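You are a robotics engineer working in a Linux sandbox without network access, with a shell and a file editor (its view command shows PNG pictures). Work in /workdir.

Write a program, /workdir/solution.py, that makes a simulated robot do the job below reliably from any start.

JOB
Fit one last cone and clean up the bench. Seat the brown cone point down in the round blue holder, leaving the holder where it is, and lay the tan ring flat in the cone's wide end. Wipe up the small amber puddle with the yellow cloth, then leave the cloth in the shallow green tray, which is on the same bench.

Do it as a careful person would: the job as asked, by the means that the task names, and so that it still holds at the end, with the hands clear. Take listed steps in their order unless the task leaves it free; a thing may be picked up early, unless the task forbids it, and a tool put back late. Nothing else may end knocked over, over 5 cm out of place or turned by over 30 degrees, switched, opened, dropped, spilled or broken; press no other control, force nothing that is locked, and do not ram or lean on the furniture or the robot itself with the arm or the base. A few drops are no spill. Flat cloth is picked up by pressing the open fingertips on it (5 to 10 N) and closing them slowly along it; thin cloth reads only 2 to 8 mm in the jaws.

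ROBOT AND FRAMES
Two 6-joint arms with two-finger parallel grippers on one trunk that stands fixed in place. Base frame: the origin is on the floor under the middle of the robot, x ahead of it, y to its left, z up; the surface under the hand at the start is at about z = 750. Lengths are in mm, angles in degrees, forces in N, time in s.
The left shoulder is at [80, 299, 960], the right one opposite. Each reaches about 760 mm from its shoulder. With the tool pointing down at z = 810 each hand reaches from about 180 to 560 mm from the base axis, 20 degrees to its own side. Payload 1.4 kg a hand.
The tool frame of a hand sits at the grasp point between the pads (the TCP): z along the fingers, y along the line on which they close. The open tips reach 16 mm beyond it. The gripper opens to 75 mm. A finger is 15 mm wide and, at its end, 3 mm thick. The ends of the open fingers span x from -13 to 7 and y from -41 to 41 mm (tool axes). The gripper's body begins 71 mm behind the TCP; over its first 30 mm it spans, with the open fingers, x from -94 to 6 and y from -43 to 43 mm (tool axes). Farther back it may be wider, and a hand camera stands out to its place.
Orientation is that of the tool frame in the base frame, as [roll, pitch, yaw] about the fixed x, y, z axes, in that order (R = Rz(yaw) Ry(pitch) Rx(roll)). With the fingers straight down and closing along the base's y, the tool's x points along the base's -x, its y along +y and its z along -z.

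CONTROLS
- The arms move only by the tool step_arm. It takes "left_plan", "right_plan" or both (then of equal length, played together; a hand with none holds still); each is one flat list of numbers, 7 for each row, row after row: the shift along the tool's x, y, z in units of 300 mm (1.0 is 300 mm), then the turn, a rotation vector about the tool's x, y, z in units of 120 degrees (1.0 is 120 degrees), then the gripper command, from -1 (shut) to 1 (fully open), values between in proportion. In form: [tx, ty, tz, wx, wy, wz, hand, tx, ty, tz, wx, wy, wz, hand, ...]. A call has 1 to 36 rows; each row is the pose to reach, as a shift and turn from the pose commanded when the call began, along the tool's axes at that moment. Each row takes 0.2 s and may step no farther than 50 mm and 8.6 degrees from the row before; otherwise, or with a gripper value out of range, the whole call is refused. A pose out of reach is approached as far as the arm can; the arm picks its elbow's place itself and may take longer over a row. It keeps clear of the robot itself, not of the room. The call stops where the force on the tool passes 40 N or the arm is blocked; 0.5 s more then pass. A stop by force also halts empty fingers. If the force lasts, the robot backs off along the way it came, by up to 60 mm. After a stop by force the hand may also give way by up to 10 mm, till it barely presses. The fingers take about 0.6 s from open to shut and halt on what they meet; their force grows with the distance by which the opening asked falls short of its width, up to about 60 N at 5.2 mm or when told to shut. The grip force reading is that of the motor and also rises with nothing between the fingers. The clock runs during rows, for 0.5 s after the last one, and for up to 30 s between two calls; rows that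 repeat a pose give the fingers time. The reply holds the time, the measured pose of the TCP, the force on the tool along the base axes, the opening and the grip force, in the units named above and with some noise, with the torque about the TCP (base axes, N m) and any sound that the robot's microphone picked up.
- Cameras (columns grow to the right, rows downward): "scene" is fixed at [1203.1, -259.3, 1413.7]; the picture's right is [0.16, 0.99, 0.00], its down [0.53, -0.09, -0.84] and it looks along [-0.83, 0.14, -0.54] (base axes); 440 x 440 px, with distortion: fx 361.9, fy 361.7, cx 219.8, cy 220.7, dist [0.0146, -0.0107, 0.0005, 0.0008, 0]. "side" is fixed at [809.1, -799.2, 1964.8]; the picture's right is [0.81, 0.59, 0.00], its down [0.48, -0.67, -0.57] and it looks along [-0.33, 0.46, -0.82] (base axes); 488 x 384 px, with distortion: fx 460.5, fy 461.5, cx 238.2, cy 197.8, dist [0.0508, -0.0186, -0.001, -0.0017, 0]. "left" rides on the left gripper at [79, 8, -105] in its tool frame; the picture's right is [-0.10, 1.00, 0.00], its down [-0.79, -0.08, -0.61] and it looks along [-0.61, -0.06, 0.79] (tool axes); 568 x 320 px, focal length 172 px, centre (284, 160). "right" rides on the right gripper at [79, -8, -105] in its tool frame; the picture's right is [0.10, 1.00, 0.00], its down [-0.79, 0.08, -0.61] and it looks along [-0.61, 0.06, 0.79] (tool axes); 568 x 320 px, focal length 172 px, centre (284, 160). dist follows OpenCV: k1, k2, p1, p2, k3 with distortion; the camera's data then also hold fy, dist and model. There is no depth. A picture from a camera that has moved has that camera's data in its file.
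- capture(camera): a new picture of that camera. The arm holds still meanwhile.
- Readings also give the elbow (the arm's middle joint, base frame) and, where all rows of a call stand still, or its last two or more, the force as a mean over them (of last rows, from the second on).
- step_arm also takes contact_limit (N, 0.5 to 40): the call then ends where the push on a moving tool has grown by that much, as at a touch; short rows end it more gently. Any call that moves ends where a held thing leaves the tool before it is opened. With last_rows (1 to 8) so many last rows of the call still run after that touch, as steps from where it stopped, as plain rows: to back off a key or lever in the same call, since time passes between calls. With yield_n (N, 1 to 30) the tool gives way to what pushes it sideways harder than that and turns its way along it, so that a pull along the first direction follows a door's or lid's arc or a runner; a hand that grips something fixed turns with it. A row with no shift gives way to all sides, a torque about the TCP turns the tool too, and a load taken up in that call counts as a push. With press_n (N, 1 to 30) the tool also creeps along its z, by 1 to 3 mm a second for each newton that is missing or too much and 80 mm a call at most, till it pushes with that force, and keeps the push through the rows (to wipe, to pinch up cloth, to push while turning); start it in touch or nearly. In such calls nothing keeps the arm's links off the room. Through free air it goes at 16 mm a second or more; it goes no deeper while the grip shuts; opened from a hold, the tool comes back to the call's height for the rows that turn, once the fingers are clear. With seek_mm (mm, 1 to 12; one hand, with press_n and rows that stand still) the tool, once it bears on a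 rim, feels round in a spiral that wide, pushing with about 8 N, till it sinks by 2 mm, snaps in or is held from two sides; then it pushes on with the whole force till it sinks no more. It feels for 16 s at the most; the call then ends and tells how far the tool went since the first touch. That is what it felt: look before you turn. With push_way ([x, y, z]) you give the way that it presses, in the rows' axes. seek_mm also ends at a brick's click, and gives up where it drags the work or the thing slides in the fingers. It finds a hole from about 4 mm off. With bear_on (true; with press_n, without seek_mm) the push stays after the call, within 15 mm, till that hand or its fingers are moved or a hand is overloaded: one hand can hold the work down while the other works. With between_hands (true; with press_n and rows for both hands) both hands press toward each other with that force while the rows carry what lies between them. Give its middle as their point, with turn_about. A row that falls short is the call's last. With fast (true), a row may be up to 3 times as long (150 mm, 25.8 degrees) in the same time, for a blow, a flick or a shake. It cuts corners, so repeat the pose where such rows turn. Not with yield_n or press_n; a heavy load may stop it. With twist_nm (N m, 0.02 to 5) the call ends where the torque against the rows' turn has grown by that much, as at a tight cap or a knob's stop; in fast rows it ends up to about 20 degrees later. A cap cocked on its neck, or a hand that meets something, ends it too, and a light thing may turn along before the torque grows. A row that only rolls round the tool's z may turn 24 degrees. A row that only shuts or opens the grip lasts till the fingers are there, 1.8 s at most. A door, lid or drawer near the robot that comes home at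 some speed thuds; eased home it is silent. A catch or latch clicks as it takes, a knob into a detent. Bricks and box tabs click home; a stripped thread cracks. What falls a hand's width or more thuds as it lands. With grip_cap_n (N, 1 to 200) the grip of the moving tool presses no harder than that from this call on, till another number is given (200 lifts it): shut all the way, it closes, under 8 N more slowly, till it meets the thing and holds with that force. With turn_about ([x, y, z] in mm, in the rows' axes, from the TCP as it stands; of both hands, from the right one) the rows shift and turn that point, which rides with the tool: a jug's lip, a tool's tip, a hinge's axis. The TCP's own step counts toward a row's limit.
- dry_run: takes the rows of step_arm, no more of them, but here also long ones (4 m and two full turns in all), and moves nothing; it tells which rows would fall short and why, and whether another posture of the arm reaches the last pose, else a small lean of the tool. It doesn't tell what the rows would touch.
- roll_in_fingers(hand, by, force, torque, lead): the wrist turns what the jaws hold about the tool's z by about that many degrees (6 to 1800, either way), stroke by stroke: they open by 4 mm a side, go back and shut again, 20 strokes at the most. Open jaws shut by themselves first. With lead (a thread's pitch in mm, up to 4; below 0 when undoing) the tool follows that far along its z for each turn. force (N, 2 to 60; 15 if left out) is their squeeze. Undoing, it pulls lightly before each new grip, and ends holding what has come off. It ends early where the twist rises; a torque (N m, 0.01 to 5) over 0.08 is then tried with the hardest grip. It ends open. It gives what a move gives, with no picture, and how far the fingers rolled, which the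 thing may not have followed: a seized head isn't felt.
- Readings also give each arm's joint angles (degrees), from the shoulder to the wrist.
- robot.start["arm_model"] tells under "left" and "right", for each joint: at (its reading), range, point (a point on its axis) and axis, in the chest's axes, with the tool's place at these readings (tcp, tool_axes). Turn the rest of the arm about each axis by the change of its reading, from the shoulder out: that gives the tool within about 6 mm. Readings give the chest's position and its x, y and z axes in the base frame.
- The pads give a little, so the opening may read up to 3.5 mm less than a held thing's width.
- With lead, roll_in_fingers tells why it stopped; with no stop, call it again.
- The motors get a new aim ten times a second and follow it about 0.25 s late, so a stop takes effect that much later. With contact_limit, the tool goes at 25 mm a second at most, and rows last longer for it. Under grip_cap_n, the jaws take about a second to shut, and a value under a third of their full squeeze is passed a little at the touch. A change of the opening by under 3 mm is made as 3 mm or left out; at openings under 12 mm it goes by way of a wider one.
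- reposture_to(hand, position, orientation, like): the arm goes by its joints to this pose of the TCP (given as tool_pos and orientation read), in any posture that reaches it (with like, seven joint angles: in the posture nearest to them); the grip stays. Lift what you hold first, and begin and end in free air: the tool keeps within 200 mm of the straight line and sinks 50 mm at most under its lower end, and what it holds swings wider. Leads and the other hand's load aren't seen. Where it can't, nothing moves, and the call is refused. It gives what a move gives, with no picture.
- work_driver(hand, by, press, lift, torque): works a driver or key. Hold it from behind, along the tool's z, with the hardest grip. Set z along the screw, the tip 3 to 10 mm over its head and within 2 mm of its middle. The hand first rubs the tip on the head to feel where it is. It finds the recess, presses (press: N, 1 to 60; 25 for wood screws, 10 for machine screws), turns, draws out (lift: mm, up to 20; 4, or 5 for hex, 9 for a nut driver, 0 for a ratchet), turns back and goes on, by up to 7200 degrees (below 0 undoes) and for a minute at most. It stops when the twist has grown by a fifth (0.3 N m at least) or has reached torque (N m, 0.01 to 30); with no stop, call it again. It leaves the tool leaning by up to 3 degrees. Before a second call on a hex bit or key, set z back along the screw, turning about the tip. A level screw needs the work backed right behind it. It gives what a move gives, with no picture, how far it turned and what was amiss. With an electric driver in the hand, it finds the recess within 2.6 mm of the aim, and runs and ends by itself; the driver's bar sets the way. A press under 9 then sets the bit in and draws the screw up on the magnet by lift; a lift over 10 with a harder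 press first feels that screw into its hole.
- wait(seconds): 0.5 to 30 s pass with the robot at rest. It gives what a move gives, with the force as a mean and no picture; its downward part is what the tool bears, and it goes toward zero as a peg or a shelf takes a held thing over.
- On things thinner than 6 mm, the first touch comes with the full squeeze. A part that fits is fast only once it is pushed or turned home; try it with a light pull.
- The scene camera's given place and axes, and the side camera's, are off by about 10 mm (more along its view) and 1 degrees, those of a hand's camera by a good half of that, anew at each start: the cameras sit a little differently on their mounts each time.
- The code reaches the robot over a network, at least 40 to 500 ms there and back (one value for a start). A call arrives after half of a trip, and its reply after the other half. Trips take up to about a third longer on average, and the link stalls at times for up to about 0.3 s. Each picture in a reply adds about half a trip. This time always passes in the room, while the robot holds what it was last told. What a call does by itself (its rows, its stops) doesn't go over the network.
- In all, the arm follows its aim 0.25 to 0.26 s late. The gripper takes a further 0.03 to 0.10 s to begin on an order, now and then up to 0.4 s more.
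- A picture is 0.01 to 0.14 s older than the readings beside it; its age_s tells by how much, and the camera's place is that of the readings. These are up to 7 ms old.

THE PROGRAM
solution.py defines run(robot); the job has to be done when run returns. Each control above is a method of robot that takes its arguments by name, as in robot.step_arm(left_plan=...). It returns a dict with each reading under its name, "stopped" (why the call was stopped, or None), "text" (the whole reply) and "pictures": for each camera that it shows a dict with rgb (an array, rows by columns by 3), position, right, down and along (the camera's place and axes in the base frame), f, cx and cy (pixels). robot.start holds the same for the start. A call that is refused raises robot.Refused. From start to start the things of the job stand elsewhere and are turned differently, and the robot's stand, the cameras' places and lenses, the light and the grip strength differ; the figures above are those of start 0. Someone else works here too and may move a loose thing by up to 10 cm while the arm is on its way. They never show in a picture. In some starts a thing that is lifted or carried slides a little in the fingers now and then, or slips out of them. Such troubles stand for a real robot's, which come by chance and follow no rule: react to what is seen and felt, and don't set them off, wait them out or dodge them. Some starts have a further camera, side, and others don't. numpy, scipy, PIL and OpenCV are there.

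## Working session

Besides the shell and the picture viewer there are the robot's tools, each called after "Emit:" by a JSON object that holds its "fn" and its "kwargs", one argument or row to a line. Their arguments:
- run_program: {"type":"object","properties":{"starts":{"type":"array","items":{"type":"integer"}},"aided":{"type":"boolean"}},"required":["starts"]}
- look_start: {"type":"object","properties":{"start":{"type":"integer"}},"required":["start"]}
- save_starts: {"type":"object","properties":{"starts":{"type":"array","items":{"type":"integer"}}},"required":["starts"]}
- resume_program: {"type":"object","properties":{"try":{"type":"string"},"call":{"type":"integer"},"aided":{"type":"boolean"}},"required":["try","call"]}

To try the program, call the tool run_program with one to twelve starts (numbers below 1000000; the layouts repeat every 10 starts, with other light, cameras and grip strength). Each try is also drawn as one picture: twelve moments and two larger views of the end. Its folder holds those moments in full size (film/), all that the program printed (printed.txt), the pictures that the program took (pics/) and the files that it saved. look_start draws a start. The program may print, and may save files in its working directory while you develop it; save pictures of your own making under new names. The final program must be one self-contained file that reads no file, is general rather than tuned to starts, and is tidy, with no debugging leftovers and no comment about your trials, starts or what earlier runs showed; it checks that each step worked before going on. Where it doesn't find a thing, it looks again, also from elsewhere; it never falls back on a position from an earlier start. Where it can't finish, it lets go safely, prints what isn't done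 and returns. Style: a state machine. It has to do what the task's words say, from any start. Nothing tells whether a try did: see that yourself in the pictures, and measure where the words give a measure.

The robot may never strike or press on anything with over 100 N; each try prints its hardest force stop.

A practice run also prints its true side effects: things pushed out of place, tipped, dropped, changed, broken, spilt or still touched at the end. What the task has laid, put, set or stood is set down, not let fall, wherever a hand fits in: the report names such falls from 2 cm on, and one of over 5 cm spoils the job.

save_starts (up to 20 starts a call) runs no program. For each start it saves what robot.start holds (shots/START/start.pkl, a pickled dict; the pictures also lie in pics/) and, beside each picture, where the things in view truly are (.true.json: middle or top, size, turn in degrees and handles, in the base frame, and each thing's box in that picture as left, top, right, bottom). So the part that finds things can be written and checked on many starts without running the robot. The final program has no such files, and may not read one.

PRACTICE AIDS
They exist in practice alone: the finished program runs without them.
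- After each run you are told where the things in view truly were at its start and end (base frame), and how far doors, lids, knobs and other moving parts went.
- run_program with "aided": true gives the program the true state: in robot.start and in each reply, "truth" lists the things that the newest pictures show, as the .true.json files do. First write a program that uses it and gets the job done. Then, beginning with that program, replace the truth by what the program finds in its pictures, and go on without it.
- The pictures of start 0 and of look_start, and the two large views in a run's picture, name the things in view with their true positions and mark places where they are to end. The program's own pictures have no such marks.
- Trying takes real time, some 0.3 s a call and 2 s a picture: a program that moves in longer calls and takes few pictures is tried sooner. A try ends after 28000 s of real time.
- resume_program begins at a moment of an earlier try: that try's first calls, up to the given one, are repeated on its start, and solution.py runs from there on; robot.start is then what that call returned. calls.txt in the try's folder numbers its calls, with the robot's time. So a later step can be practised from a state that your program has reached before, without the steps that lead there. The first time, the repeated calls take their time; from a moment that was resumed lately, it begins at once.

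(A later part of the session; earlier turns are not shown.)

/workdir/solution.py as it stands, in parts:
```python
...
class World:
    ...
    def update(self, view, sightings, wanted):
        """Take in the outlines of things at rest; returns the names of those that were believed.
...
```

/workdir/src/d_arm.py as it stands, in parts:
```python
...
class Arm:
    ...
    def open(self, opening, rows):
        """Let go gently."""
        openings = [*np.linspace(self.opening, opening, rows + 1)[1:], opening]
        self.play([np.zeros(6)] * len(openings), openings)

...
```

```bash
cd /workdir && sed -n 520,1100p solution.py
```

```text
    def lead(self, joints, push):
        """By how much the joints' orders must lead for the fingertips to push down with a force."""
        links = self.links(joints)
        tip = carry(links[-1] @ self.tool, (0, 0, TIP))
        return GIVE * [link[:3, :3] @ axis @ np.cross(tip - carry(link, point), -UP * push) / 1000
                       for link, point, axis in zip(links, self.points, self.axes)]

    def solve(self, goal, joints=None):
        """Joint angles for a tool pose, and the degrees left to the nearest limit (below 0: none)."""
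        scale = np.array([1, 1, 1, 3, 3, 3.0])
        if joints is None:
            joints = np.r_[self.axes[0, 2] * bearing(goal[:3, 3] - self.shoulder), self.rest[1:]]
        for _ in range(40):
            links = self.links(joints)
            pose = links[-1] @ self.tool
            error = gap(pose, goal) * scale
            if norm(error) < 0.02:
                return joints, self.room(joints)
            columns = []
            for link, point, axis in zip(links, self.points, self.axes):
                axis = link[:3, :3] @ axis
                columns.append(np.r_[np.radians(np.cross(axis, pose[:3, 3] - carry(link, point))), axis] * scale)
            jacobian = np.array(columns).T
            step = np.linalg.solve(jacobian.T @ jacobian + 0.01 * np.eye(6), jacobian.T @ error)
            joints = np.clip(joints + step * min(1.0, 20 / np.abs(step).max()), *self.limits.T)
        return joints, -norm(error)


# ---------------------------------------------------------------- what is known

HANDS = ("left", "right")
THINGS = ("holder", "tray", "cone", "ring")
# Doubt at the start.  An arm: six joint offsets, a shift of its foot, its camera's mount.
ARM_DOUBT = [0.6, 0.6, 0.7, 2.7, 2.7, 2.7, 12, 12, 8, 3.5, 3.5, 5.5, 0.5, 0.5, 0.5]
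CAMERA_DOUBT = [7, 7, 12, 0.8, 0.8, 0.8]
HAND_WOBBLE, CAMERA_WOBBLE = [0.6] * 3 + [0.15] * 3, [0.3] * 3 + [0.03] * 3
FREE, CREEP = np.array([300.0, 300.0, 100.0]), np.array([0.15, 0.15, 0.2])


class World:
    """A Kalman filter over the errors of arms and cameras and the places of the things at rest."""

    def __init__(self, start):
        self.chains = {hand: Chain(start, hand) for hand in HANDS}
        doubts = {**dict.fromkeys(HANDS, ARM_DOUBT), "scene": CAMERA_DOUBT, "side": CAMERA_DOUBT,
                  **dict.fromkeys(THINGS, FREE)}
        ends = np.cumsum([len(doubt) for doubt in doubts.values()])
        self.slot = {name: np.arange(end - len(doubt), end) for (name, doubt), end in zip(doubts.items(), ends)}
        self.x = np.zeros(ends[-1])
        self.cov = np.diag(np.concatenate(list(doubts.values())) ** 2.0)
        self.rests = {}
        self.mounts = {hand: inv(pose_read(start, hand)) @ View(hand, start["pictures"][hand]).pose_read
                       for hand in HANDS}

    def knows(self, name):
        return name in self.rests

    def forget(self, name):
        self.rests.pop(name, None)

    def place(self, name):
        return standing(*self.x[self.slot[name]]) @ self.rests[name]

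    def doubt(self, name):
        return np.sqrt(np.diag(self.cov)[self.slot[name]])

    def correction(self, hand, joints, errors=None):
        """What takes a tool pose as read to the true one."""
        errors = self.x[self.slot[hand]] if errors is None else errors
        chain = self.chains[hand]
        return shift(*errors[6:9]) @ chain.pose(joints + errors[:6]) @ inv(chain.pose(joints))

    def as_read(self, hand, true):
        """What the arm reads at a true tool pose, and the degrees left to its nearest limit."""
        chain = self.chains[hand]
        joints = chain.solve(true)[0]
        for _ in range(2):
            read = inv(self.correction(hand, joints)) @ true
            joints, room = chain.solve(read, joints)
        return read, room

    def mount(self, hand, errors=None):
        errors = self.x[self.slot[hand]] if errors is None else errors
        return self.mounts[hand] @ from_six(errors[9:])

    def camera(self, view, errors=None):
        errors = self.x[self.slot[view.camera]] if errors is None else errors
        if view.camera in HANDS:
            return self.correction(view.camera, view.joints, errors) @ view.pose_read @ from_six(errors[9:])
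        return view.pose_read @ from_six(errors)

    def measure_mount(self, view):
        """Learn from the empty fingers in the picture how the camera sits on its hand."""
        hand, slot = view.camera, self.slot[view.camera][9:]
        doubt, start = np.array(ARM_DOUBT[9:]), self.x[slot]
        six = np.zeros(6)
        for reach in (12, 8, 5, 3, 2, 2):
            edges = view.finger_edges(inv(self.mounts[hand] @ from_six(start + six)), reach)
            if len(edges.points) < 40:
                return

            def misfit(x):
                return view.misfit(inv(self.mounts[hand] @ from_six(start + x)), edges)
            six = refine(misfit, six, doubt, reach)
        value, jacobian = slopes(misfit, six)
        if np.median(np.abs(value)) < 0.3:
            rows = np.zeros((len(value), len(self.x)))
            rows[:, slot] = jacobian
            self.x, self.cov = informed(self.x, self.cov, rows, jacobian @ six - value, edge_weights(value))

    def update(self, view, sightings, wanted):
        """Take in the outlines of things at rest; returns the names of those that were believed.

        Only a wanted thing that shows well is believed to have been moved.
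        """
        sightings = dict(sightings)
        while sightings:
            x, cov, slots, worst, cost = self.solve(view, sightings)
            if cost < 1.0:
                break
            del sightings[worst]
        else:
            return set()
        believed = set()
        for name, (fit, rest) in sightings.items():
            old, new = self.slot[name], slots[name]
            if self.knows(name):
                rows = np.zeros((3, len(x)))
                rows[:, old], rows[:, new] = -np.eye(3), np.eye(3)
                change = x[new] - x[old]
                change[2] = wrapped(change[2], period_of(name, rest))
                x[old[2]] = x[new[2]] - change[2]
                pixel = norm(fit.pose[:3, 3] - view.pose[:3, 3]) / view.focal[0]
                noise = (np.array([0.3, 0.3, 0.3 if name == "tray" else 2.0]) * pixel) ** 2
                cov[old, old] += np.square(CREEP)
                if change @ np.linalg.solve(rows @ cov @ rows.T + np.diag(noise), change) < 30:
                    x, cov = informed(x, cov, rows, -change, 1 / noise)
                    believed.add(name)
                    continue
                if name not in wanted or fit.match < 0.8 or fit.seen < 0.5:
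                    continue
            # The thing is new or was moved: its fresh place takes over from the old one.
            order = np.arange(len(x))
            order[old], order[new] = new, old
            x, cov = x[order], cov[np.ix_(order, order)]
            self.rests[name] = rest
            believed.add(name)
        size = len(self.x)
        self.x, self.cov = x[:size], cov[:size, :size]
        view.pose = self.camera(view) @ from_six(x[size:size + 6])
        return believed

    def solve(self, view, sightings):
        """The state enlarged by this picture's own pose error and fresh places of the things in it."""
        size, own = len(self.x), self.slot[view.camera]
        wobble = np.arange(size, size + 6)
        slots = {name: size + 6 + 3 * k + np.arange(3) for k, name in enumerate(sightings)}
        outlines, places, round_holder = {}, [], False
        for name, (fit, rest) in sightings.items():
            pose, outlines[name] = fit.pose, fit.edges
            if name == "holder":
                socket = view.socket_edges(pose)
                round_holder = not socket
                if socket:
                    pose = socket[0]
                    outer = fit.edges._replace(points=carry(inv(pose) @ fit.pose, fit.edges.points))
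                    outlines[name] = Edges(*map(np.concatenate, zip(outer, socket[1])))
            places.append(footing(pose @ inv(rest)))
        prior = np.concatenate([self.x, np.zeros(6), *places])
        doubts = np.r_[HAND_WOBBLE if view.camera in HANDS else CAMERA_WOBBLE, np.tile(FREE, len(sightings))]
        prior_cov = np.zeros((len(prior),) * 2)
        prior_cov[:size, :size], prior_cov[size:, size:] = self.cov, np.diag(doubts ** 2)
        free = np.concatenate([own, wobble, *slots.values()])
        bounds = np.cumsum([len(edges.points) for edges in outlines.values()])[:-1]

        def misfit(part):
            state = prior.copy()
            state[free] = part
            to_camera = inv(self.camera(view, state[own]) @ from_six(state[wobble]))
            if round_holder:
                state[slots["holder"][2]] = prior[slots["holder"][2]]
            return np.concatenate([view.misfit(to_camera @ standing(*state[slots[name]]) @ rest, outlines[name])
                                   for name, (_, rest) in sightings.items()])

        x = prior
        for scale in (8, 4, 2, 1, 0.5, 0.4, 0.4):
            value, jacobian = slopes(misfit, x[free])
            rows = np.zeros((len(value), len(x)))
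            rows[:, free] = jacobian
            weights = np.concatenate([edge_weights(part, scale) for part in np.split(value, bounds)])
            x, cov = informed(prior, prior_cov, rows, rows @ (x - prior) - value, weights)
        left = dict(zip(outlines, (np.percentile(np.abs(part), 70) for part in np.split(misfit(x[free]), bounds))))
        worst = max(left, key=left.get)
        strain = (x - prior)[:size + 6]
        strain = strain @ np.linalg.solve(prior_cov[:size + 6, :size + 6], strain)
        return x, cov, slots, worst, max(left[worst] / 0.8, strain / 60)


def period_of(name, rest):
    """The turn about the vertical that leaves a resting thing alike."""
    return SHAPES[name].period if abs(rest[2, 2]) > 0.9999 else 360


def informed(x, cov, rows, change, weights):
    """A Gaussian belief after measuring that rows @ (new x - x) equals change."""
    weighted = rows.T * weights
    cov = np.linalg.solve(np.eye(len(x)) + cov @ weighted @ rows, cov)
    cov = (cov + cov.T) / 2
    return x + cov @ weighted @ change, cov


def pose_read(reading, hand):
    axes = Rotation.from_euler("xyz", reading[hand + "_orientation"], degrees=True).as_matrix()
    return frame(axes, reading[hand + "_tool_pos"])


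# ---------------------------------------------------------------- finding things

Sighting = namedtuple("Sighting", "fit rest")
MIDDLE_HEIGHT = {"cone": 70.0, "holder": 25.0, "ring": 12.0, "tray": 35.0}
GOOD_MATCH = {"cone": 0.75, "holder": 0.75, "ring": 0.6, "tray": 0.88}
AT_REST = (100, 100, 12, 3, 3, 30)


def on_work_area(point):
    return 130 < point[0] < 850 and abs(point[1]) < 680


def guesses(view, name, rest):
    """Poses of a resting thing under the patches of its colour that are about its size."""
    middle, period = carry(rest, MIDDLE_HEIGHT[name] * UP), period_of(name, rest)
    for blob in view.blobs(name)[:5]:
        at = view.on_level(np.argwhere(blob).mean(0)[::-1], BENCH + middle[2])[0]
        for yaw in range(0, period, {"holder": period, "tray": 30}.get(name, 20)):
            pose = standing(*at[:2], yaw) @ shift(*-middle[:2]) @ rest
            if on_work_area(at) and 0.25 < blob.sum() / max(view.silhouette(name, pose).sum(), 1) < 2.5:
                yield pose


def sight(view, name, rest, hint=None):
    """A thing that rests in a given way: where it was if it is still there, else anywhere; or None."""
    def merit(fit):
        if hint is None:
            return fit.match
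        change = footing(fit.pose @ inv(rest)) - footing(hint @ inv(rest))
        return fit.match + 0.1 * (norm(change[:2]) < 40 and abs(wrapped(change[2], period_of(name, rest))) < 20)
    best = None if hint is None else view.fit(name, hint, AT_REST, (5, 3, 2, 2))
    if best is None or best.match < GOOD_MATCH[name] or best.seen < 0.3:
        reaches = (20, 14, 10, 6, 4, 3, 2, 2)[0 if name == "tray" else 2:]
        fits = [view.fit(name, guess, AT_REST, reaches) for guess in guesses(view, name, rest)]
        fits = [fit for fit in fits + [best] * bool(best)
                if fit.match > 0.6 and fit.seen > 0.4 and on_work_area(fit.pose[:, 3])]
        if not fits:
            return None
        best = max(fits, key=merit)
    if name == "ring":
        base = best.pose @ inv(rest)
        best = view.best_corner(name, standing(*footing(base), base[2, 3]) @ rest, (100, 100, 12, 1, 1, 30))
    return Sighting(best, rest)


def sight_anew(view, name, rests):
    """A thing in whichever of some rests fits it best, with the first one favoured; or None."""
    best, to_beat = None, 0.0
    for rest in rests:
        sighting = sight(view, name, rest) if to_beat < 0.97 else None
        if sighting:
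            merit = sighting.fit.match - 0.01 * abs((sighting.fit.pose @ inv(rest))[2, 3] - BENCH)
            if merit > to_beat:
                best, to_beat = sighting, merit + 0.05
    return best


def largest_patch(mask):
    labels, count = ndimage.label(mask)
    return labels == 1 + np.bincount(labels.ravel())[1:].argmax() if count else mask


def cloth_on_grid(views, z=BENCH + 3):
    return largest_patch(np.any([view.overhead(view.masks["cloth"], z) for view in views], axis=0))


def amber_patches(view):
    """Middle and area of each roundish amber patch that has bare bench about it."""
    amber = ndimage.binary_fill_holes(view.overhead(view.masks["puddle"]))
    labels, count = ndimage.label(ndimage.binary_opening(amber, np.ones((5, 5))))
    bare, patches = view.overhead(view.bare), []
    for patch in (labels == k + 1 for k in range(count)):
        area = patch.sum() * CELL ** 2
        if 400 < area < 10000:
            short, long = np.sqrt(np.linalg.eigvalsh(np.cov(GRID[patch].T)))
            about = ndimage.binary_dilation(patch, iterations=8) & ~ndimage.binary_dilation(patch, iterations=4)
            if long < 2.5 * short and bare[about].mean() > 0.5:
                patches.append((GRID[patch].mean(0), area))
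    return patches


def puddle_in(views):
    """The middle of the amber patch that most pictures, two at the least, put in the same place."""
    patches = [(k, *patch) for k, view in enumerate(views) for patch in amber_patches(view)]
    groups = [[other for other in patches if norm(other[1] - middle) < 30] for _, middle, _ in patches]
    best = max(groups, key=lambda group: len({k for k, _, _ in group}), default=[])
    if len({k for k, _, _ in best}) < 2:
        return None
    return np.average([middle for _, middle, _ in best], 0, [area for _, _, area in best])


def amber_left(view, puddle):
    """The amber area that a picture shows where the puddle was, or None if the place is hidden."""
    near = norm(GRID - puddle, axis=2) < 45
    amber = view.overhead(view.masks["puddle"])
    if (amber | view.overhead(view.bare))[near].mean() < 0.9:
        return None
    return ndimage.binary_opening(amber, np.ones((3, 3)))[near].sum() * CELL ** 2


# ---------------------------------------------------------------- moving and looking

OPEN, MOST_ROWS = 75.0, 36
CLEAR_HEIGHT = BENCH + 150
# Degrees by which friction leaves each joint behind its order, at the least.
FRICTION = np.array([0.12, 0.45, 0.3, 0.15, 0.2, 0.2])
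# Paces, in mm and degrees for each row.
FAST, STEADY, SLOW = (30.0, 7.0), (15.0, 4.0), (5.0, 2.0)


class Cell:
    """The robot, its latest readings and what is known of the bench."""

    def __init__(self, robot):
        self.robot, self.reading = robot, dict(robot.start)
        self.world = World(robot.start)
        self.arms = {hand: Arm(self, hand) for hand in HANDS}
        self.fixed_cameras = [camera for camera in robot.start["pictures"] if camera not in HANDS]

    def call(self, control, **arguments):
        try:
            reply = getattr(self.robot, control)(**arguments)
        except self.robot.Refused as refusal:
            raise Trouble(f"a call was refused: {refusal}") from None
        self.reading.update(reply)
        return reply

    def view(self, camera, fresh=True):
        picture = (self.call("capture", camera=camera) if fresh else self.robot.start)["pictures"][camera]
        view = View(camera, picture)
        if camera in HANDS:
            view.joints, view.opening = self.arms[camera].joints, self.arms[camera].opening
        view.pose = self.world.camera(view)
        return view

    def survey(self, view, wanted, upright_only=False):
        """Measure the known and the wanted things in a picture; returns the names of those found."""
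        world = self.world
        names = [name for name in THINGS
                 if (name in wanted or world.knows(name)) and (view.camera, name) != ("left", "tray")]
        sightings = {name: sight(view, name, world.rests[name], world.place(name)) if world.knows(name)
                     else sight_anew(view, name, [UPRIGHT] if upright_only else RESTS[name]) for name in names}
        found = world.update(view, {name: sighting for name, sighting in sightings.items() if sighting}, wanted)
        return found


class Arm:
    """One arm, moved to true poses of its tool."""

    def __init__(self, cell, hand):
        self.cell, self.hand = cell, hand
        self.chain = cell.world.chains[hand]
        self.lag = np.zeros(6)
        self.asked_opening = OPEN

    @property
    def joints(self):
        return np.array(self.cell.reading[self.hand + "_joint angles"])[self.chain.used]

    @property
    def opening(self):
        return self.cell.reading[self.hand + "_gripper_width"]

    @property
    def pose(self):
        return self.cell.world.correction(self.hand, self.joints) @ pose_read(self.cell.reading, self.hand)

    def outward(self, point):
        """The bearing of a point from the shoulder."""
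        return bearing(np.subtract(point[:2], self.chain.shoulder[:2]))

    def room(self, *poses):
        """The degrees that the joints have left at the tightest of some poses; below 0: out of reach."""
        room = np.inf
        for pose in poses:
            room = min(room, self.cell.world.as_read(self.hand, pose)[1])
            if room < 0:
                break
        return room

    def plan(self, steps, openings):
        """The argument for a call with these rows, each a shift and turn in the tool's axes."""
        rows = [np.r_[step[:3] / 300, step[3:] / 120, 2 * opening / OPEN - 1]
                for step, opening in zip(steps, openings)]
        return {self.hand + "_plan": np.ravel(rows).tolist()}

    def keeps_clear(self, *goals):
        """Whether the arm could pass through some poses with a little room to the robot's own body."""
        start = inv(self.order())
        steps = [to_six(start @ self.cell.world.as_read(self.hand, shift(x=-10) @ goal)[0]) for goal in goals]
        text = self.cell.call("dry_run", **self.plan(steps, [self.asked_opening] * len(steps)))["text"]
        return "fall short" not in text

    def play(self, steps, openings=None, **options):
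        openings = [self.asked_opening] * len(steps) if openings is None else openings
        self.asked_opening = openings[-1]
        stopped = self.cell.call("step_arm", **self.plan(steps, openings), **options)["stopped"]
        if stopped:
            self.lag = np.zeros(6)
            raise Trouble(f"the {self.hand} arm was stopped: {stopped}")

    def joints_for(self, goal):
        """The joints' readings at a true pose."""
        target, room = self.cell.world.as_read(self.hand, goal)
        if room < 0:
            raise Trouble(f"the {self.hand} hand can't reach {goal[:3, 3].round()}")
        return self.chain.solve(target)[0]

    def order(self):
        """The pose that the arm is being told to hold."""
        return self.chain.pose(self.chain.solve(pose_read(self.cell.reading, self.hand), self.joints)[0] + self.lag)

    def move(self, goal, pace=FAST, rest=1, opening=None, push=0.0):
        """Go straight to a pose, allowing for the joints' friction and for a push downward there."""
        then = self.joints_for(goal)
        target = self.chain.pose(then)
        way = gap(pose_read(self.cell.reading, self.hand), target)
        before = self.chain.solve(nudged(target, -way * min(1.0, 15 / max(norm(way), 1e-6))), then)[0]
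        trend = np.tanh((then - before) / 0.3)
        lag = self.chain.lead(then, push) + FRICTION * trend
        lag += np.clip(self.lag, -FRICTION, FRICTION) * (1 - np.abs(trend))
        whole = to_six(inv(self.order()) @ self.chain.pose(then + lag))
        self.lag = lag
        stretch = abs(np.diff(1 / np.sin(np.radians([self.joints[2], then[2]]) / 2))[0])
        count = int(np.ceil(max(norm(whole[:3]) / pace[0], norm(whole[3:]) / pace[1], 9 * stretch, 1)))
        count = min(count, MOST_ROWS - rest)
        if opening is not None:
            self.asked_opening = opening
        self.play([whole * min(k + 1, count) / count for k in range(count + rest)])

    def follow(self, goals, pushes):
        """Pass through poses, one for each row, pushing down with the given forces."""
        start = inv(self.order())
        joints = [self.joints_for(goal) for goal in goals]
        leads = [self.chain.lead(then, push) for then, push in zip(joints, pushes)]
        self.lag = leads[-1]
        self.play([to_six(start @ self.chain.pose(then + lead)) for then, lead in zip(joints, leads)])

    def rise(self, pace=FAST):
        """Come up to a height that clears all that stands on the bench, drawing in if the reach is short."""
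        if self.pose[2, 3] < CLEAR_HEIGHT - 10:
            top, inward = backed(self.pose, CLEAR_HEIGHT), -heading(self.outward(self.pose[:, 3]))
            tops = [shift(*inward * distance) @ top for distance in (0, 15, 30, 50, 80)]
            self.move(next((top for top in tops if self.room(top) > 0), top), pace, rest=0)

    def travel(self, goal, opening=None):
        """Go above a pose, over all that stands on the bench."""
        self.rise()
        self.move(backed(goal, CLEAR_HEIGHT), opening=opening)

    def settle(self, goal, within, pace=STEADY, opening=None):
        """Go to a pose and correct until the readings agree with it."""
        for _ in range(6):
            self.move(goal, pace, rest=2, opening=opening)
            off = gap(self.pose, goal)
            if norm(off[:3]) < within and norm(off[3:]) < within:
                return
        if norm(off[:3]) > 8:
            raise Trouble(f"the {self.hand} hand didn't get to {goal[:3, 3].round()}")

    def open(self, opening, rows):
        """Let go gently."""
        openings = [*np.linspace(self.opening, opening, rows + 1)[1:], opening]
        self.play([np.zeros(6)] * len(openings), openings)

    def grip(self, opening, rows, force):
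        """Shut the fingers over so many rows, and wait till they have come to rest."""
        openings = [*np.linspace(self.asked_opening, opening, rows + 1)[1:], opening]
        self.play([np.zeros(6)] * len(openings), openings, grip_cap_n=force)
        for _ in range(4):
            before = self.opening
            self.play([np.zeros(6)])
            if abs(self.opening - before) < 0.5:
                return


# ---------------------------------------------------------------- grasps

# Heights when all is fitted: the cone's tip over the bench, and the ring's rim over the cone's tip.
CONE_SEAT, RIM_SEAT = 4.5, 97.4
# For each way of holding: the opening before, the opening asked, the force, the openings that show a hold.
Grip = namedtuple("Grip", "wide asked force least most")
WALL_GRIP = Grip(32, 0, 20, 5, 20)
BODY_GRIP = Grip(66, 20, 10, 28, 63)
RIM_GRIP = Grip(OPEN, RING_WIDTH - 13, 15, RING_WIDTH - 8, RING_WIDTH + 4)
LOOSE_GRIP = Grip(OPEN, RING_WIDTH - 13, 15, RING_WIDTH - 11, OPEN - 4)
CLOTH_GRIP = Grip(60, 0, 200, 1, 25)
CLOTH_PUSH, CLOTH_HANG = 7.5, 230.0


def wall_grasp(face, side, lean):
    """The tool astride a wall of the cone, in the cone's frame; side tells which finger is outside."""
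    out, slope = heading(face), np.radians(CONE_SLOPE)
    normal = out * np.cos(slope) - UP * np.sin(slope)
    down = -UP * np.cos(slope) - out * np.sin(slope)
    axes = np.c_[np.cross(side * normal, down), side * normal, down]
    at = out * CONE_FLAT + CONE_HEIGHT * UP + down * 6 - normal * 5
    return frame(axes, at) @ spin(y=-lean) @ shift(x=3)


def body_grasp(yaw, lean):
    """The tool across the cone as it lies on its side, in the cone's frame."""
    return inv(ON_ITS_SIDE) @ pointing_down((-10, 0, 22), yaw, lean)


def rim_grasp(rest, yaw, lean):
    """The fingertips just past the rim on two flats of the ring, in the ring's frame."""
    rim = carry(rest, RING_RIM * UP)
    return inv(rest) @ pointing_down(rim, yaw, lean) @ shift(x=0.5, z=min(6.0, rim[2]) - TIP)


def fingertips_on(point, yaw, lean, height=0.0):
    return pointing_down((*point[:2], BENCH + 1.5 + height), yaw, lean) @ shift(x=-2, z=-TIP)


def askew(arm, tool):
    """By how much the hand is turned from facing away from its shoulder."""
    return abs(wrapped(bearing(tool[:, 1]) - 90 - arm.outward(tool[:, 3])))


def above(tool):
    """Where the hand's way down to a grasp begins."""
    return backed(tool, max(CLEAR_HEIGHT, tool[2, 3] + 85))


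def way_down(tool):
    return [tool, above(tool), *between(above(tool), tool, 3)[:2]]


def hover(arm, point, height, yaw=None):
    """The fingertips at a height over a point, leaning no more than the reach calls for."""
    yaw = arm.outward(point) if yaw is None else yaw
    tools = [fingertips_on(point, yaw, lean, height) for lean in (12, 18, 24, 30, 36, 42)]
    return next((tool for tool in tools if arm.room(tool) > 22), tools[-1])


def beyond_tray(points, tray):
    """How far points lie outside the tray's rim; below 0: inside."""
    return (np.abs((points - tray[:2, 3]) @ tray[:2, :2]) - TRAY_HALF).max(-1)


# ---------------------------------------------------------------- the job

STEPS = {"cone": "the cone is not seated in the holder", "ring": "the ring is not lying in the cone",
         "puddle": "the puddle is not wiped up", "cloth": "the cloth is not in the tray"}
GRIP_FOR = {"cone": WALL_GRIP, "ring": RIM_GRIP, "puddle": CLOTH_GRIP, "cloth": CLOTH_GRIP}
# How often a step may be taken up, and how much trouble the whole job may meet.
MOST_TRIES, MOST_TROUBLES = 10, 45
PARKED = {"left": pointing_down((250, 370, 990), -10), "right": pointing_down((260, -330, 990), 10)}
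LOOKOUTS = {hand: [pointing_down((x, y, 980), yaw, 10) for x, y, yaw in places] for hand, places in {
    "left": [(300, 250, 0), (380, 120, 0), (340, 430, 0)],
    "right": [(400, -120, 25), (300, 0, 40), (330, -330, 0)]}.items()}
Load = namedtuple("Load", "name arm grip home")


class Workplace:
    """What the states share: looking, planning and holding."""

    def __init__(self, robot):
        self.cell = Cell(robot)
        self.world = self.cell.world
        self.left, self.right = self.cell.arms.values()
        self.load = None
        self.held = None
```

```bash
cd /workdir && sed -n 1100,1400p solution.py
```

```text
        self.held = None
        self.ring_rest = UPRIGHT
        self.puddle = None
        self.tried = []

    def look(self, camera, *wanted):
        """A new picture, and the names of the things found in it."""
        view = self.cell.view(camera)
        return view, self.cell.survey(view, wanted)

    def sees(self, name, *cameras):
        """Look for a thing with one camera after another, till one shows it."""
        return any(name in self.look(camera, name)[1] for camera in cameras)

    def looks(self, arm, *wanted):
        """Look with the hand's camera and the fixed ones, first from here and then from other places."""
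        for lookout in (None, *LOOKOUTS[arm.hand]):
            if lookout is not None:
                arm.travel(lookout)
            for camera in (arm.hand, *self.cell.fixed_cameras):
                yield self.look(camera, *wanted)

    def need(self, arm, name):
        """Search for a thing unless its place is known."""
        if not self.world.knows(name) and not any(name in found for _, found in self.looks(arm, name)):
            raise Trouble(f"the {name} wasn't found")

    def inspect(self):
        """A close picture of the holder and what is in it."""
        for _ in range(3):
            self.need(self.left, "holder")
            place = self.world.place("holder")[:2, 3]
            self.left.travel(hover(self.left, place, 150), OPEN)
            view, found = self.look("left", "holder")
            if "holder" not in found:
                self.world.forget("holder")
            elif norm(self.world.place("holder")[:2, 3] - place) < 25:
                return view, found
        raise Trouble("the holder couldn't be seen from close by")

    def seat(self, name):
        """The pose in which the cone or the ring is to end."""
        if name == "cone":
            return self.world.place("holder") @ shift(z=CONE_SEAT)
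        return self.world.place("cone") @ shift(z=RIM_SEAT - carry(self.ring_rest, RING_RIM * UP)[2]) @ self.ring_rest

    def rating(self, arm, tools, opening, ignoring=()):
        """How much room some tool poses leave the joints and the hand; below 0: too little."""
        hand = hand_points(opening)
        points = np.concatenate([carry(tool, hand) for tool in tools])
        clear = min([points[np.tile(hand[:, 2] < -20, len(tools)), 2].min() - BENCH + 10,
                     *(clearance(points, name, self.world.place(name))
                       for name in self.world.rests if name not in ignoring)])
        return clear - 4 if clear < 4 else min(clear - 4, arm.room(*tools) - 5, 20.0)

    def choose(self, name, grasps, grip, usable):
        """The best usable grasp of a thing, or None.  Grasps come with their leans; untried ones are favoured."""
        arm, place, merits = self.left, self.world.place(name), []
        for grasp, lean in grasps:
            tool = place @ grasp
            rating = self.rating(arm, way_down(tool), grip.wide, [name])
            tries = sum(norm(gap(tool, other)) < 8 for other in self.tried)
            if rating > 0:
                merits.append((rating - 0.08 * askew(arm, tool) - 0.5 * abs(lean - 15) - 6 * tries, tool, grasp))
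        merits.sort(key=lambda merit: -merit[0])
        for _, tool, grasp in merits:
            if usable(tool, grasp) and arm.keeps_clear(above(tool), tool):
                self.tried.append(tool)
                return grasp
        return None

    def free_spots(self, name):
        """Places before the left arm to move a thing to; first those whose way keeps farthest from the others."""
        start = self.world.place(name)[:2, 3]
        others = [self.world.place(other)[:2, 3] for other in self.world.rests if other != name]
        others += [] if self.puddle is None else [self.puddle]

        def merit(spot):
            gaps = [min(140, *norm(np.subtract(others, point), axis=1)) for point in np.linspace(start, spot, 6)]
            return np.mean(gaps) + gaps[-1] - 0.1 * norm(spot - start) - 0.1 * abs(spot[1] - 280)
        return sorted((np.array((x, y)) for x in (320, 350, 380) for y in range(80, 441, 30)), key=merit)[::-1]

    def handiest_seat(self, name, held):
        """The turn of a thing's seat in which the left hand best reaches it, or None."""
        seats = sorted(six_turns(self.seat(name)), key=lambda seat: askew(self.left, seat @ inv(held)))
        return next((seat for seat in seats[:4]
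                     if self.left.room(seat @ inv(held), shift(z=60) @ seat @ inv(held)) > 8), None)

    def fetch(self, name, grasp, grip):
        """Bring the left hand to a grasp of a thing, looking at each stop on the way, and shut it."""
        arm, place = self.left, self.world.place(name)
        for stop, most in (("above", 25), ("near", 8), ("there", 3)):
            aim = place @ grasp
            if stop == "above":
                arm.travel(above(aim), OPEN)
            elif stop == "near":
                arm.settle(aim @ shift(z=-40), 2.5, STEADY, grip.wide)
            else:
                arm.settle(aim, 1.2, SLOW)
            if not self.sees(name, "left") and stop != "there":
                self.world.forget(name)
                raise Trouble(f"the {name} is no longer where it was")
            place = nearest_turn(self.world.place(name), place)
            if norm(gap(aim, place @ grasp)[:3]) > most:
                raise Trouble(f"the {name} has moved")
        self.held = inv(grasp) @ inv(place) @ self.world.place(name)
        self.world.forget(name)
        self.take_hold(name, arm, grip, 6)

    def take_hold(self, name, arm, grip, rows):
        arm.grip(grip.asked, rows, grip.force)
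        self.load = Load(name, arm, grip, arm.pose)
        if not self.holding():
            self.let_go(2)
            raise Trouble(f"the {name} wasn't gripped")

    def holding(self):
        return bool(self.load) and self.load.grip.least < self.load.arm.opening < self.load.grip.most

    def bring(self, goal, pace=STEADY, rest=1):
        """Move the hand that has a load, and see that the load is still in it."""
        self.load.arm.move(goal, pace, rest)
        if not self.holding():
            raise Trouble(f"the {self.load.name} slipped out")

    def let_go(self, rows):
        load, self.load = self.load, None
        load.arm.open(load.grip.wide, rows)

    def relocate(self, name, grasps, grip, places, lift):
        """Take a thing by one of some grasps and lay it in the first of some poses that leaves the hand room."""
        arm = self.left

        def goal_for(grasp):
            tools = (place @ grasp for place in places)
            return next((tool for tool in tools if self.rating(arm, way_down(tool), grip.wide, [name]) > 0), None)
        grasp = self.choose(name, grasps, grip, lambda _, grasp: goal_for(grasp) is not None)
        if grasp is None:
            self.world.forget(name)
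            raise Trouble(f"there is no room to move the {name}")
        goal = goal_for(grasp)
        self.fetch(name, grasp, grip)
        for tool in (shift(z=lift) @ arm.pose, shift(z=lift) @ goal, shift(z=4) @ goal):
            self.bring(tool)
        self.let_go(4)
        arm.rise(STEADY)

    def measure_load(self, view):
        """See how the cone or the ring now sits in the fingers."""
        view.pose = inv(self.left.pose) @ view.pose
        if self.load.name == "ring":
            fit = view.fit_held_ring(self.held)
            slide = gap(self.held @ shift(z=RING_RIM), fit.pose @ shift(z=RING_RIM))
            if fit.match > 0.6 and (norm(slide[:3]) > 4 or norm(slide[3:]) > 6):
                self.held = fit.pose
            return
        for pivot in (0, 12, -12, 24, -24, 36, -36):
            fit = view.fit("cone", spin(y=pivot) @ self.held, (8, 8, 8, 6, 6, 6))
            if fit.match > 0.75:
                self.held = fit.pose
                return

    def line_up(self, base, height):
        """Hold the load over its seat in the base, looking at both till they agree; returns the seat."""
        name, arm = self.load.name, self.left
        seat = self.handiest_seat(name, self.held)
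        if seat is None:
            raise Trouble(f"the {base} is out of reach")
        for _ in range(6):
            view, found = self.look("left", base)
            way = gap(arm.pose @ self.held, seat)
            if norm(way[3:5]) < 45 and (name == "cone" or norm(way[:2]) < 30):
                self.measure_load(view)
            seen = base in found or self.sees(base, *self.cell.fixed_cameras)
            seat = nearest_turn(self.seat(name), seat)
            goal = shift(z=height) @ seat @ inv(self.held)
            if seen and norm(gap(arm.pose, goal)) < 7:
                return seat
            self.bring(goal, rest=2)
        self.world.forget(base)
        raise Trouble(f"the {name} couldn't be lined up with the {base}")


class Job(Workplace):
    """The states.  Each one does its part, checks it and returns the next state, or raises Trouble."""

    def __init__(self, robot):
        super().__init__(robot)
        self.step, self.done, self.tries = "cone", set(), dict.fromkeys(STEPS, 0)
        self.cloth_middle = None

    # ---- from step to step

    def begin(self):
        """A first survey; till it has calibrated the cameras, they can't tell a thing's rests apart."""
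        views = [self.cell.view(camera, fresh=False) for camera in self.cell.robot.start["pictures"]]
        for view in views:
            if view.camera in HANDS:
                self.world.measure_mount(view)
                view.pose = self.world.camera(view)
            self.cell.survey(view, THINGS, upright_only=True)
        for view in views:
            view.pose = self.world.camera(view)
        self.puddle = puddle_in(views)
        self.right.travel(PARKED["right"])
        return self.next_step

    def next_step(self):
        """Go on with the first step that is neither done nor given up."""
        if not self.world.knows("cone"):
            self.done -= {"cone", "ring"}
        steps = [step for step in STEPS if step not in self.done and self.tries[step] < MOST_TRIES]
        if "cone" not in self.done:
            steps = [step for step in steps if step != "ring"]
        if self.load and not (steps and self.load.grip is GRIP_FOR[steps[0]]):
            return self.put_back
        if not steps:
            return self.withdraw
        self.step = steps[0]
        self.tries[self.step] += 1
        if self.load:
            return {"cone": self.seat_cone, "ring": self.lay_ring,
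                    "puddle": self.wipe, "cloth": self.stow_cloth}[self.step]
        if self.step == "cone":
            return self.take_cone if self.world.knows("cone") else self.find_cone
        if self.step == "ring":
            return self.take_ring if self.world.knows("ring") else self.find_ring
        return self.find_puddle if self.step == "puddle" and self.puddle is None else self.take_cloth

    def recover(self):
        """After any trouble: lift the hands clear and see what they still hold."""
        for arm in (self.left, self.right):
            if self.load and self.load.arm is arm and self.load.name == "cloth" and self.holding():
                continue
            arm.rise(STEADY)
        if not self.holding():
            self.load = None
        return self.next_step

    def put_back(self):
        """Set down what can't be brought to its place."""
        arm, place = self.load.arm, self.load.home
        arm.travel(place)
        arm.move(shift(z=10 if self.load.name == "cloth" else 1) @ place, STEADY)
        self.let_go(4)
        arm.rise(STEADY)
        return self.next_step

    def withdraw(self):
        for arm in (self.left, self.right):
            self.park(arm)
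        return None

    def park(self, arm):
        if norm(gap(arm.pose, PARKED[arm.hand])) > 30:
            arm.travel(PARKED[arm.hand], OPEN)

    # ---- the cone

    def cone_in_holder(self, view):
        """The cone's fit if a picture shows it in the holder, else None."""
        seat = self.seat("cone")
        fit = max((view.fit("cone", seat @ spin(z=angle), (8, 8, 8, 6, 6, 20)) for angle in (0, 30)),
                  key=lambda fit: fit.match)
        return fit if fit.match > 0.6 and fit.seen > 0.4 and norm(gap(seat, fit.pose)[:2]) < 15 else None

    def find_cone(self):
        self.need(self.left, "holder")
        for view, found in self.looks(self.left, "cone"):
            if self.cone_in_holder(view):
                self.world.forget("cone")
                return self.check_cone
            if "cone" in found:
                return self.take_cone
        raise Trouble("the cone wasn't found")

    def take_cone(self):
        self.park(self.right)
        self.need(self.left, "holder")
        place = self.world.place("cone")
        lying = tilt_of(place) > 45
        lift = shift(z=140 if lying else BENCH + HOLDER_HEIGHT + 12 - place[2, 3])

        def usable(tool, grasp):
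            seat = self.handiest_seat("cone", inv(grasp))
            return (seat is not None and tool[2, 3] > BENCH + 40
                    and self.left.room(lift @ tool, *between(lift @ tool, shift(z=60) @ seat @ grasp, 5)) > 4)
        grasps = [(wall_grasp(face, side, lean), lean)
                  for face in range(30, 360, 60) for side in (-1, 1) for lean in (15, 5, 25, -10)]
        grasp = self.choose("cone", grasps, WALL_GRIP, usable)
        if grasp is None and lying:
            return self.turn_cone
        if grasp is None:
            self.world.forget("cone")
            raise Trouble("there is no room to take the cone")
        self.fetch("cone", grasp, WALL_GRIP)
        self.bring(lift @ self.left.pose)
        return self.seat_cone

    def turn_cone(self):
        """Lay the cone, which is on its side, where the hand can get into its mouth."""
```

```bash
cd /workdir && sed -n 1400,1700p solution.py
```

```text
        """Lay the cone, which is on its side, where the hand can get into its mouth."""
        grasps = [(body_grasp(yaw, lean), lean) for yaw in (0, 180) for lean in (5, 15, 25, -10)]
        places = [standing(*spot, self.left.outward(spot) + side * mouth) @ ON_ITS_SIDE
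                  for mouth in (140, 115, 90) for spot in self.free_spots("cone")[:3] for side in (1, -1)]
        self.relocate("cone", grasps, BODY_GRIP, places, 70)
        return self.next_step

    def seat_cone(self):
        arm = self.left
        self.need(arm, "holder")
        seat = self.line_up("holder", HOLDER_HEIGHT + 10 - CONE_SEAT)
        if self.world.doubt("holder")[2] > 3:
            return self.see_socket
        arm.settle(shift(z=15) @ seat @ inv(self.held), 1.5)
        self.bring(shift(z=-6.5) @ seat @ inv(self.held), SLOW)
        self.let_go(3)
        arm.move(arm.pose @ shift(z=-60), STEADY)
        return self.check_cone

    def see_socket(self):
        """Hold the cone aside to see how the holder's socket is turned."""
        over = self.left.pose
        for angle in (-70, 70, -110, 110):
            aside = shift(*80 * heading(self.left.outward(over[:, 3]) + angle)) @ shift(z=20) @ over
            if self.left.room(aside) > 5:
                self.bring(aside)
                if self.sees("holder", "left") and self.world.doubt("holder")[2] < 3:
                    return self.next_step
        raise Trouble("the holder's socket couldn't be seen")

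    def check_cone(self):
        view, _ = self.inspect()
        fit = self.cone_in_holder(view)
        if fit is None:
            raise Trouble("the cone isn't in the holder")
        off = to_six(inv(self.seat("cone")) @ fit.pose)
        seated = norm(off[:2]) < 4 and off[2] < 3 and tilt_of(fit.pose) < 3
        rest = shift(z=CONE_SEAT) if seated else inv(standing(*footing(fit.pose))) @ fit.pose
        self.world.forget("cone")
        if not self.world.update(view, {"cone": Sighting(fit, rest)}, ["cone"]):
            raise Trouble("the cone couldn't be measured in the holder")
        if not seated:
            raise Trouble("the cone sits askew")
        self.done.add("cone")
        return self.next_step

    # ---- the ring

    def find_ring(self):
        for view, found in self.looks(self.left, "ring"):
            if view.shows("laid ring", self.seat("ring")) > 0.3:
                self.world.forget("ring")
                return self.check_ring
            if "ring" in found:
                return self.take_ring
        raise Trouble("the ring wasn't found")

    def take_ring(self):
        self.park(self.right)
        self.ring_rest = self.world.rests["ring"]
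        grasps = [(rim_grasp(self.ring_rest, yaw, lean), lean)
                  for yaw in range(0, 360, 60) for lean in (15, 25, 5, 35)]
        grasp = self.choose("ring", grasps, RIM_GRIP,
                            lambda _, grasp: self.handiest_seat("ring", inv(grasp)) is not None)
        if grasp is None:
            return self.move_ring
        self.fetch("ring", grasp, RIM_GRIP)
        self.bring(above(self.left.pose))
        return self.lay_ring

    def move_ring(self):
        """Take the ring in any way that there is room for, and set it down more in the open."""
        place = self.world.place("ring")
        grasps = [(rim_grasp(self.ring_rest, flat + off, lean), lean)
                  for flat in range(0, 360, 60) for off in (0, -15, 15) for lean in range(-5, 56, 10)]
        places = [shift(*70 * heading(bearing(spot - place[:2, 3]))) @ place for spot in self.free_spots("ring")[:12:4]]
        self.relocate("ring", grasps, LOOSE_GRIP, places, 12)
        return self.next_step

    def lay_ring(self):
        arm = self.left
        seat = self.line_up("cone", 40)
        fingertips = carry(seat @ inv(self.held), TIP * UP)[2]
        drop = max(2.0, BENCH + CONE_SEAT + CONE_HEIGHT + 1.7 - fingertips)
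        arm.settle(shift(z=drop + 5) @ seat @ inv(self.held), 1.2, SLOW)
        self.bring(shift(z=drop) @ seat @ inv(self.held), SLOW)
        self.let_go(5)
        arm.move(shift(z=45) @ arm.pose, STEADY)
        return self.check_ring

    def check_ring(self):
        view, found = self.inspect()
        if "cone" not in found:
            self.world.forget("cone")
            raise Trouble("the cone is no longer as it was")
        seat, spread = self.seat("ring"), (6, 6, 6, 8, 8, 10)
        if view.shows("laid ring", seat) < 0.25:
            raise Trouble("the ring isn't in the cone")
        fit = view.best_corner("laid ring", view.fit("laid ring", seat, spread, (8, 5, 3, 2, 2)).pose, spread)
        off = to_six(inv(nearest_turn(seat, fit.pose)) @ fit.pose)
        if fit.match < 0.85 or fit.seen < 0.8 or norm(off[:3]) > 8 or norm(off[3:5]) > 7:
            return self.lift_ring
        self.done.add("ring")
        return self.next_step

    def lift_ring(self):
        """Take a ring that is perched on the cone's rim across its middle, to set it on the bench again."""
        arm, axis, height = self.left, self.world.place("cone")[:2, 3], CONE_SEAT + CONE_HEIGHT + 0.5
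        view = self.look("left")[0]
        ring = view.overhead(view.masks["ring"], BENCH + height + 3) & (norm(GRID - axis, axis=2) < 60)
        if not ring.any():
            raise Trouble("the ring doesn't show on the cone")
        middle = GRID[ring].mean(0)
        tool = hover(arm, middle, height, arm.outward(axis) + wrapped(bearing(middle - axis) - arm.outward(axis), 180))
        arm.settle(shift(z=45) @ tool, 2)
        arm.settle(tool, 1.5, SLOW)
        self.take_hold("ring", arm, LOOSE_GRIP, 6)
        self.bring(shift(z=50) @ tool)
        self.load = self.load._replace(home=shift(*self.free_spots("cone")[0] - middle, 32 - height) @ tool)
        return self.put_back

    # ---- the puddle and the cloth

    def find_puddle(self):
        self.park(self.left)
        views = [self.look("left")[0]]
        for view, _ in self.looks(self.right):
            views = [other for other in views if other.camera != view.camera or view.camera in HANDS] + [view]
            self.puddle = puddle_in(views)
            if self.puddle is not None:
                return self.take_cloth
        raise Trouble("the puddle wasn't found")

    def map_cloth(self):
        """The cloth's patch on the bench's grid."""
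        self.park(self.left)
        for lookout in LOOKOUTS["right"]:
            self.right.travel(lookout, OPEN)
            cloth = cloth_on_grid([self.look(camera, "tray")[0] for camera in ("right", *self.cell.fixed_cameras)])
            if cloth.sum() * CELL ** 2 > 4000:
                return cloth
        raise Trouble("the cloth wasn't found")

    def pinches(self, cloth):
        """Arm, point, turn, lean and the room wanted: for the cloth's middle, for its near side, for anywhere on it."""
        depth, middle = ndimage.distance_transform_edt(cloth) * CELL, GRID[cloth].mean(0)
        arms = (self.right, self.left) if middle[1] > -170 else (self.right,)
        choices = [(self.right, middle, lean) for lean in (10, 16, 22)]
        choices += [(arm, arm.chain.shoulder[:2], lean) for lean in (10, 16, 22, 28, 34, 39) for arm in arms]
        for margin, room in ((40, 10), (18, 2)):
            inner = GRID[depth >= min(margin, 0.6 * depth.max())]
            for (arm, aim, lean), turned in product(choices, (0, 20, -20, 40, -40)):
                yield arm, inner[norm(inner - aim, axis=1).argmin()], turned, lean, room
        points, depth = GRID[::6, ::6].reshape(-1, 2), depth[::6, ::6].ravel()
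        for point in points[np.argsort(-depth)[:min(80, (depth > 6).sum())]]:
            for arm, turned, lean in product(arms, (0, 30, -30, 60, -60, 90, -90), (10, 25, 39)):
                if norm(point - arm.chain.shoulder[:2]) < 520:
                    yield arm, point, turned, lean, 2

    def plan_pinch(self, cloth):
        """An arm and a tool pose for pinching the cloth."""
        for arm, point, turned, lean, room in self.pinches(cloth):
            tool = fingertips_on(point, arm.outward(point) + turned, lean)
            if (sum(norm(gap(tool, other)[:2]) < 15 for other in self.tried) < 2
                    and self.rating(arm, way_down(tool), CLOTH_GRIP.wide, ["tray"] * self.inside_tray(tool)) > room
                    and (arm is self.left or arm.keeps_clear(above(tool), tool))):
                self.tried.append(tool)
                return arm, tool
        raise Trouble("the cloth is out of reach")

    def inside_tray(self, tool):
        return self.world.knows("tray") and bool(beyond_tray(tool[:2, 3], self.world.place("tray")) < -60)

    def take_cloth(self):
        cloth = self.map_cloth()
        arm, tool = self.plan_pinch(cloth)
        middle, under = GRID[cloth].mean(0), norm(GRID - tool[:2, 3], axis=2) < 12
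        stays = self.cloth_middle is not None and norm(middle - self.cloth_middle) < 10
        self.cloth_middle = middle
        if arm is self.left:
            self.park(self.right)
        arm.travel(tool, CLOTH_GRIP.wide)
        for stop in (None, tool @ shift(z=-40)):
            if stop is not None:
                arm.move(stop, STEADY)
            view = self.look(arm.hand)[0]
            now = cloth & ~view.overhead(view.bare, BENCH + 3) | cloth_on_grid([view])
            if not now[under].any() or not stays and norm(GRID[now].mean(0) - middle) > 30:
                raise Trouble("the cloth has moved")
        arm.settle(shift(z=8) @ tool, 3)
        arm.move(tool, SLOW, rest=2, push=CLOTH_PUSH)
        self.take_hold("cloth", arm, CLOTH_GRIP, 8)
        self.bring(shift(z=20) @ tool, SLOW)
        if self.inside_tray(tool):
            self.bring(hover(arm, tool[:2, 3], CLOTH_HANG))
        elif self.step == "puddle" and norm(tool[:2, 3] - middle) > 45:
            return self.drag_cloth
        return self.next_step

    def drag_cloth(self):
        """Draw the cloth by its edge to where the right hand can take it by its middle."""
        arm = self.load.arm
        place = (400, 30) if self.puddle is None else self.puddle
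        trail = norm(arm.pose[:2, 3] - self.cloth_middle)
        goal = hover(arm, place + 0.6 * trail * heading(bearing(place - self.cloth_middle))[:2], 20)
        self.bring(goal, (12, 3))
        self.bring(shift(z=-12) @ goal, SLOW)
        self.let_go(2)
        arm.move(shift(z=40) @ goal, STEADY)
        return self.next_step

    def wipe(self):
        arm = self.right
        if self.load.arm is not arm:
            return self.drag_cloth
        across = heading(bearing(self.world.place("holder")[:2, 3] - self.puddle) if self.world.knows("holder") else 90)
        along = np.cross(across, UP)
        angles = np.linspace(0, 6 * np.pi, 30)
        sizes = np.minimum(1, np.minimum(angles, angles[::-1]) / 2)
        points = [self.puddle + size * (55 * along * np.sin(angle) + 30 * across * np.cos(angle))[:2]
                  for angle, size in zip(angles, sizes)]
        ways = ([fingertips_on(point, arm.outward(self.puddle) + turned, lean) for point in points]
                for turned in (0, -25, 25, -50) for lean in (10, 16, 22, 28))
        way = next((way for way in ways if self.rating(arm, way[10:20], 0) > 8), None)
        if way is None:
            raise Trouble("there is no room to wipe")
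        self.bring(shift(z=15) @ way[0], (12, 3))
        arm.follow([shift(z=7) @ way[0], way[0], *way, *[shift(z=z) @ way[-1] for z in (0, 10, 20)]],
                   [0, CLOTH_PUSH / 2, *[CLOTH_PUSH] * len(way), CLOTH_PUSH / 2, 0, 0])
        return self.check_wipe

    def check_wipe(self):
        arm = self.right
        self.bring(hover(arm, self.puddle, 130), rest=0)
        self.bring(hover(arm, self.puddle + (0, -150), CLOTH_HANG))
        views = [self.look(camera)[0] for camera in ("left", *self.cell.fixed_cameras)]
        areas = [area for area in (amber_left(view, self.puddle) for view in views) if area is not None]
        if not areas:
            self.left.travel(LOOKOUTS["left"][0])
            areas = [amber_left(self.look("left")[0], self.puddle)]
            self.park(self.left)
        if None in areas or np.median(areas) > 40:
            raise Trouble("the bench doesn't show clean")
        self.done.add("puddle")
        return self.next_step

    def stow_cloth(self):
        arm = self.right
        if self.load.arm is not arm:
            return self.drag_cloth
        if arm.pose[2, 3] < BENCH + CLOTH_HANG - 20:
            self.bring(hover(arm, arm.pose[:2, 3], CLOTH_HANG))
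        self.need(arm, "tray")
        tray = self.world.place("tray")
        middle, yaw = tray[:2, 3], arm.outward(tray[:, 3])
        way = 55 * tray[:2, 1] * np.sign(tray[:2, 1] @ heading(yaw)[:2])
        for height in (CLOTH_HANG, 150):
            self.bring(hover(arm, middle + way, height, yaw))
            seen = self.sees("tray", *self.cell.fixed_cameras, "right")
            if seen and norm(self.world.place("tray")[:2, 3] - middle) > 20:
                raise Trouble("the tray has moved")
        end = hover(arm, middle - way, 20, yaw)
        self.bring(end if arm.room(end) > 0 and arm.keeps_clear(end) else hover(arm, middle, 20, yaw), (10, 3))
        self.let_go(2)
        arm.move(shift(z=60) @ arm.pose, STEADY)
        return self.check_cloth

    def check_cloth(self):
        arm = self.right
        middle = self.world.place("tray")[:2, 3]
        yaw = arm.outward(middle)
        arm.travel(hover(arm, middle - 80 * heading(yaw)[:2], 220, yaw), OPEN)
        cloth = cloth_on_grid([self.look("right")[0]], BENCH + 15)
        if cloth.sum() * CELL ** 2 < 4000 or beyond_tray(GRID[cloth], self.world.place("tray")).max() > -5:
            raise Trouble("the cloth doesn't lie inside the tray")
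        self.done.add("cloth")
        return self.confirm if "ring" in self.done else self.next_step

    def confirm(self):
        """See that the cleaning has left the cone and the ring as they were."""
        self.step = "ring"
        self.done.remove("ring")
        return self.check_ring


def run(robot):
    job = Job(robot)
    state, troubles = job.begin, 0
    while state and troubles < MOST_TROUBLES:
        try:
            state = state()
        except (Trouble, ValueError) as trouble:
            print(f"{state.__name__}: {trouble}")
            state, troubles = job.recover, troubles + 1
    undone = [text for step, text in STEPS.items() if step not in job.done]
    print("Not done: " + "; ".join(undone) if undone else "The job is done.")
```

```bash
cd /workdir && grep -n -B3 -A6 "found = world.update" src/*.py; cat tools/build.py
```

```text
src/d_arm.py-40-                 if (name in wanted or world.knows(name)) and (view.camera, name) != ("left", "tray")]
src/d_arm.py-41-        sightings = {name: sight(view, name, world.rests[name], world.place(name)) if world.knows(name)
src/d_arm.py-42-                     else sight_anew(view, name, [UPRIGHT] if upright_only else RESTS[name]) for name in names}
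src/d_arm.py:43:        found = world.update(view, {name: sighting for name, sighting in sightings.items() if sighting}, wanted)
src/d_arm.py-44-        log("survey", view.camera, *[f"{n}{'' if s.rest[2, 2] > 0.9 else '*'}:{s.fit.match:.2f}/{s.fit.seen:.2f}" + (_fmt(world.x[world.slot[n]]) if n in found else "NO") for n, s in sightings.items() if s])  #dev
src/d_arm.py-45-        return found
src/d_arm.py-46-
src/d_arm.py-47-
src/d_arm.py-48-class Arm:
src/d_arm.py-49-    """One arm, moved to true poses of its tool."""
import sys,re
# build.py final | dev [extra parts]
parts=['a_geom','b_view','c_world','d_arm']+sys.argv[2:]
s=''.join(open(f'/workdir/src/{n}.py').read().rstrip('\n')+'\n\n\n' for n in parts)
if sys.argv[1]=='final': s=''.join(l for l in s.splitlines(True) if not l.rstrip().endswith('#dev')).rstrip('\n')+'\n'
else: s+=open('/workdir/src/z_dev.py').read()
compile(s,'solution.py','exec'); open('/workdir/solution.py','w').write(s); print(len(s.splitlines()),'lines')
```

```bash
cd /workdir && python3 - <<'E'
p='src/d_arm.py'
L=open(p).read().splitlines(True)
i=[k for k,l in enumerate(L) if 'found = world.update(view' in l][0]
L[i]=L[i].replace('found = world.update','return world.update')
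del L[i+1:i+3]
open(p,'w').write(''.join(L))
E
python3 tools/build.py final e_job && sed -n '/def survey/,/^class Arm/p' solution.py && cp solution.py final_v1.py.bak && md5sum solution.py
```

```text
1694 lines
    def survey(self, view, wanted, upright_only=False):
        """Measure the known and the wanted things in a picture; returns the names of those found."""
        world = self.world
        names = [name for name in THINGS
                 if (name in wanted or world.knows(name)) and (view.camera, name) != ("left", "tray")]
        sightings = {name: sight(view, name, world.rests[name], world.place(name)) if world.knows(name)
                     else sight_anew(view, name, [UPRIGHT] if upright_only else RESTS[name]) for name in names}
        return world.update(view, {name: sighting for name, sighting in sightings.items() if sighting}, wanted)


class Arm:
398a826cb5fcc090f31bd1ee550b6792  solution.py
```

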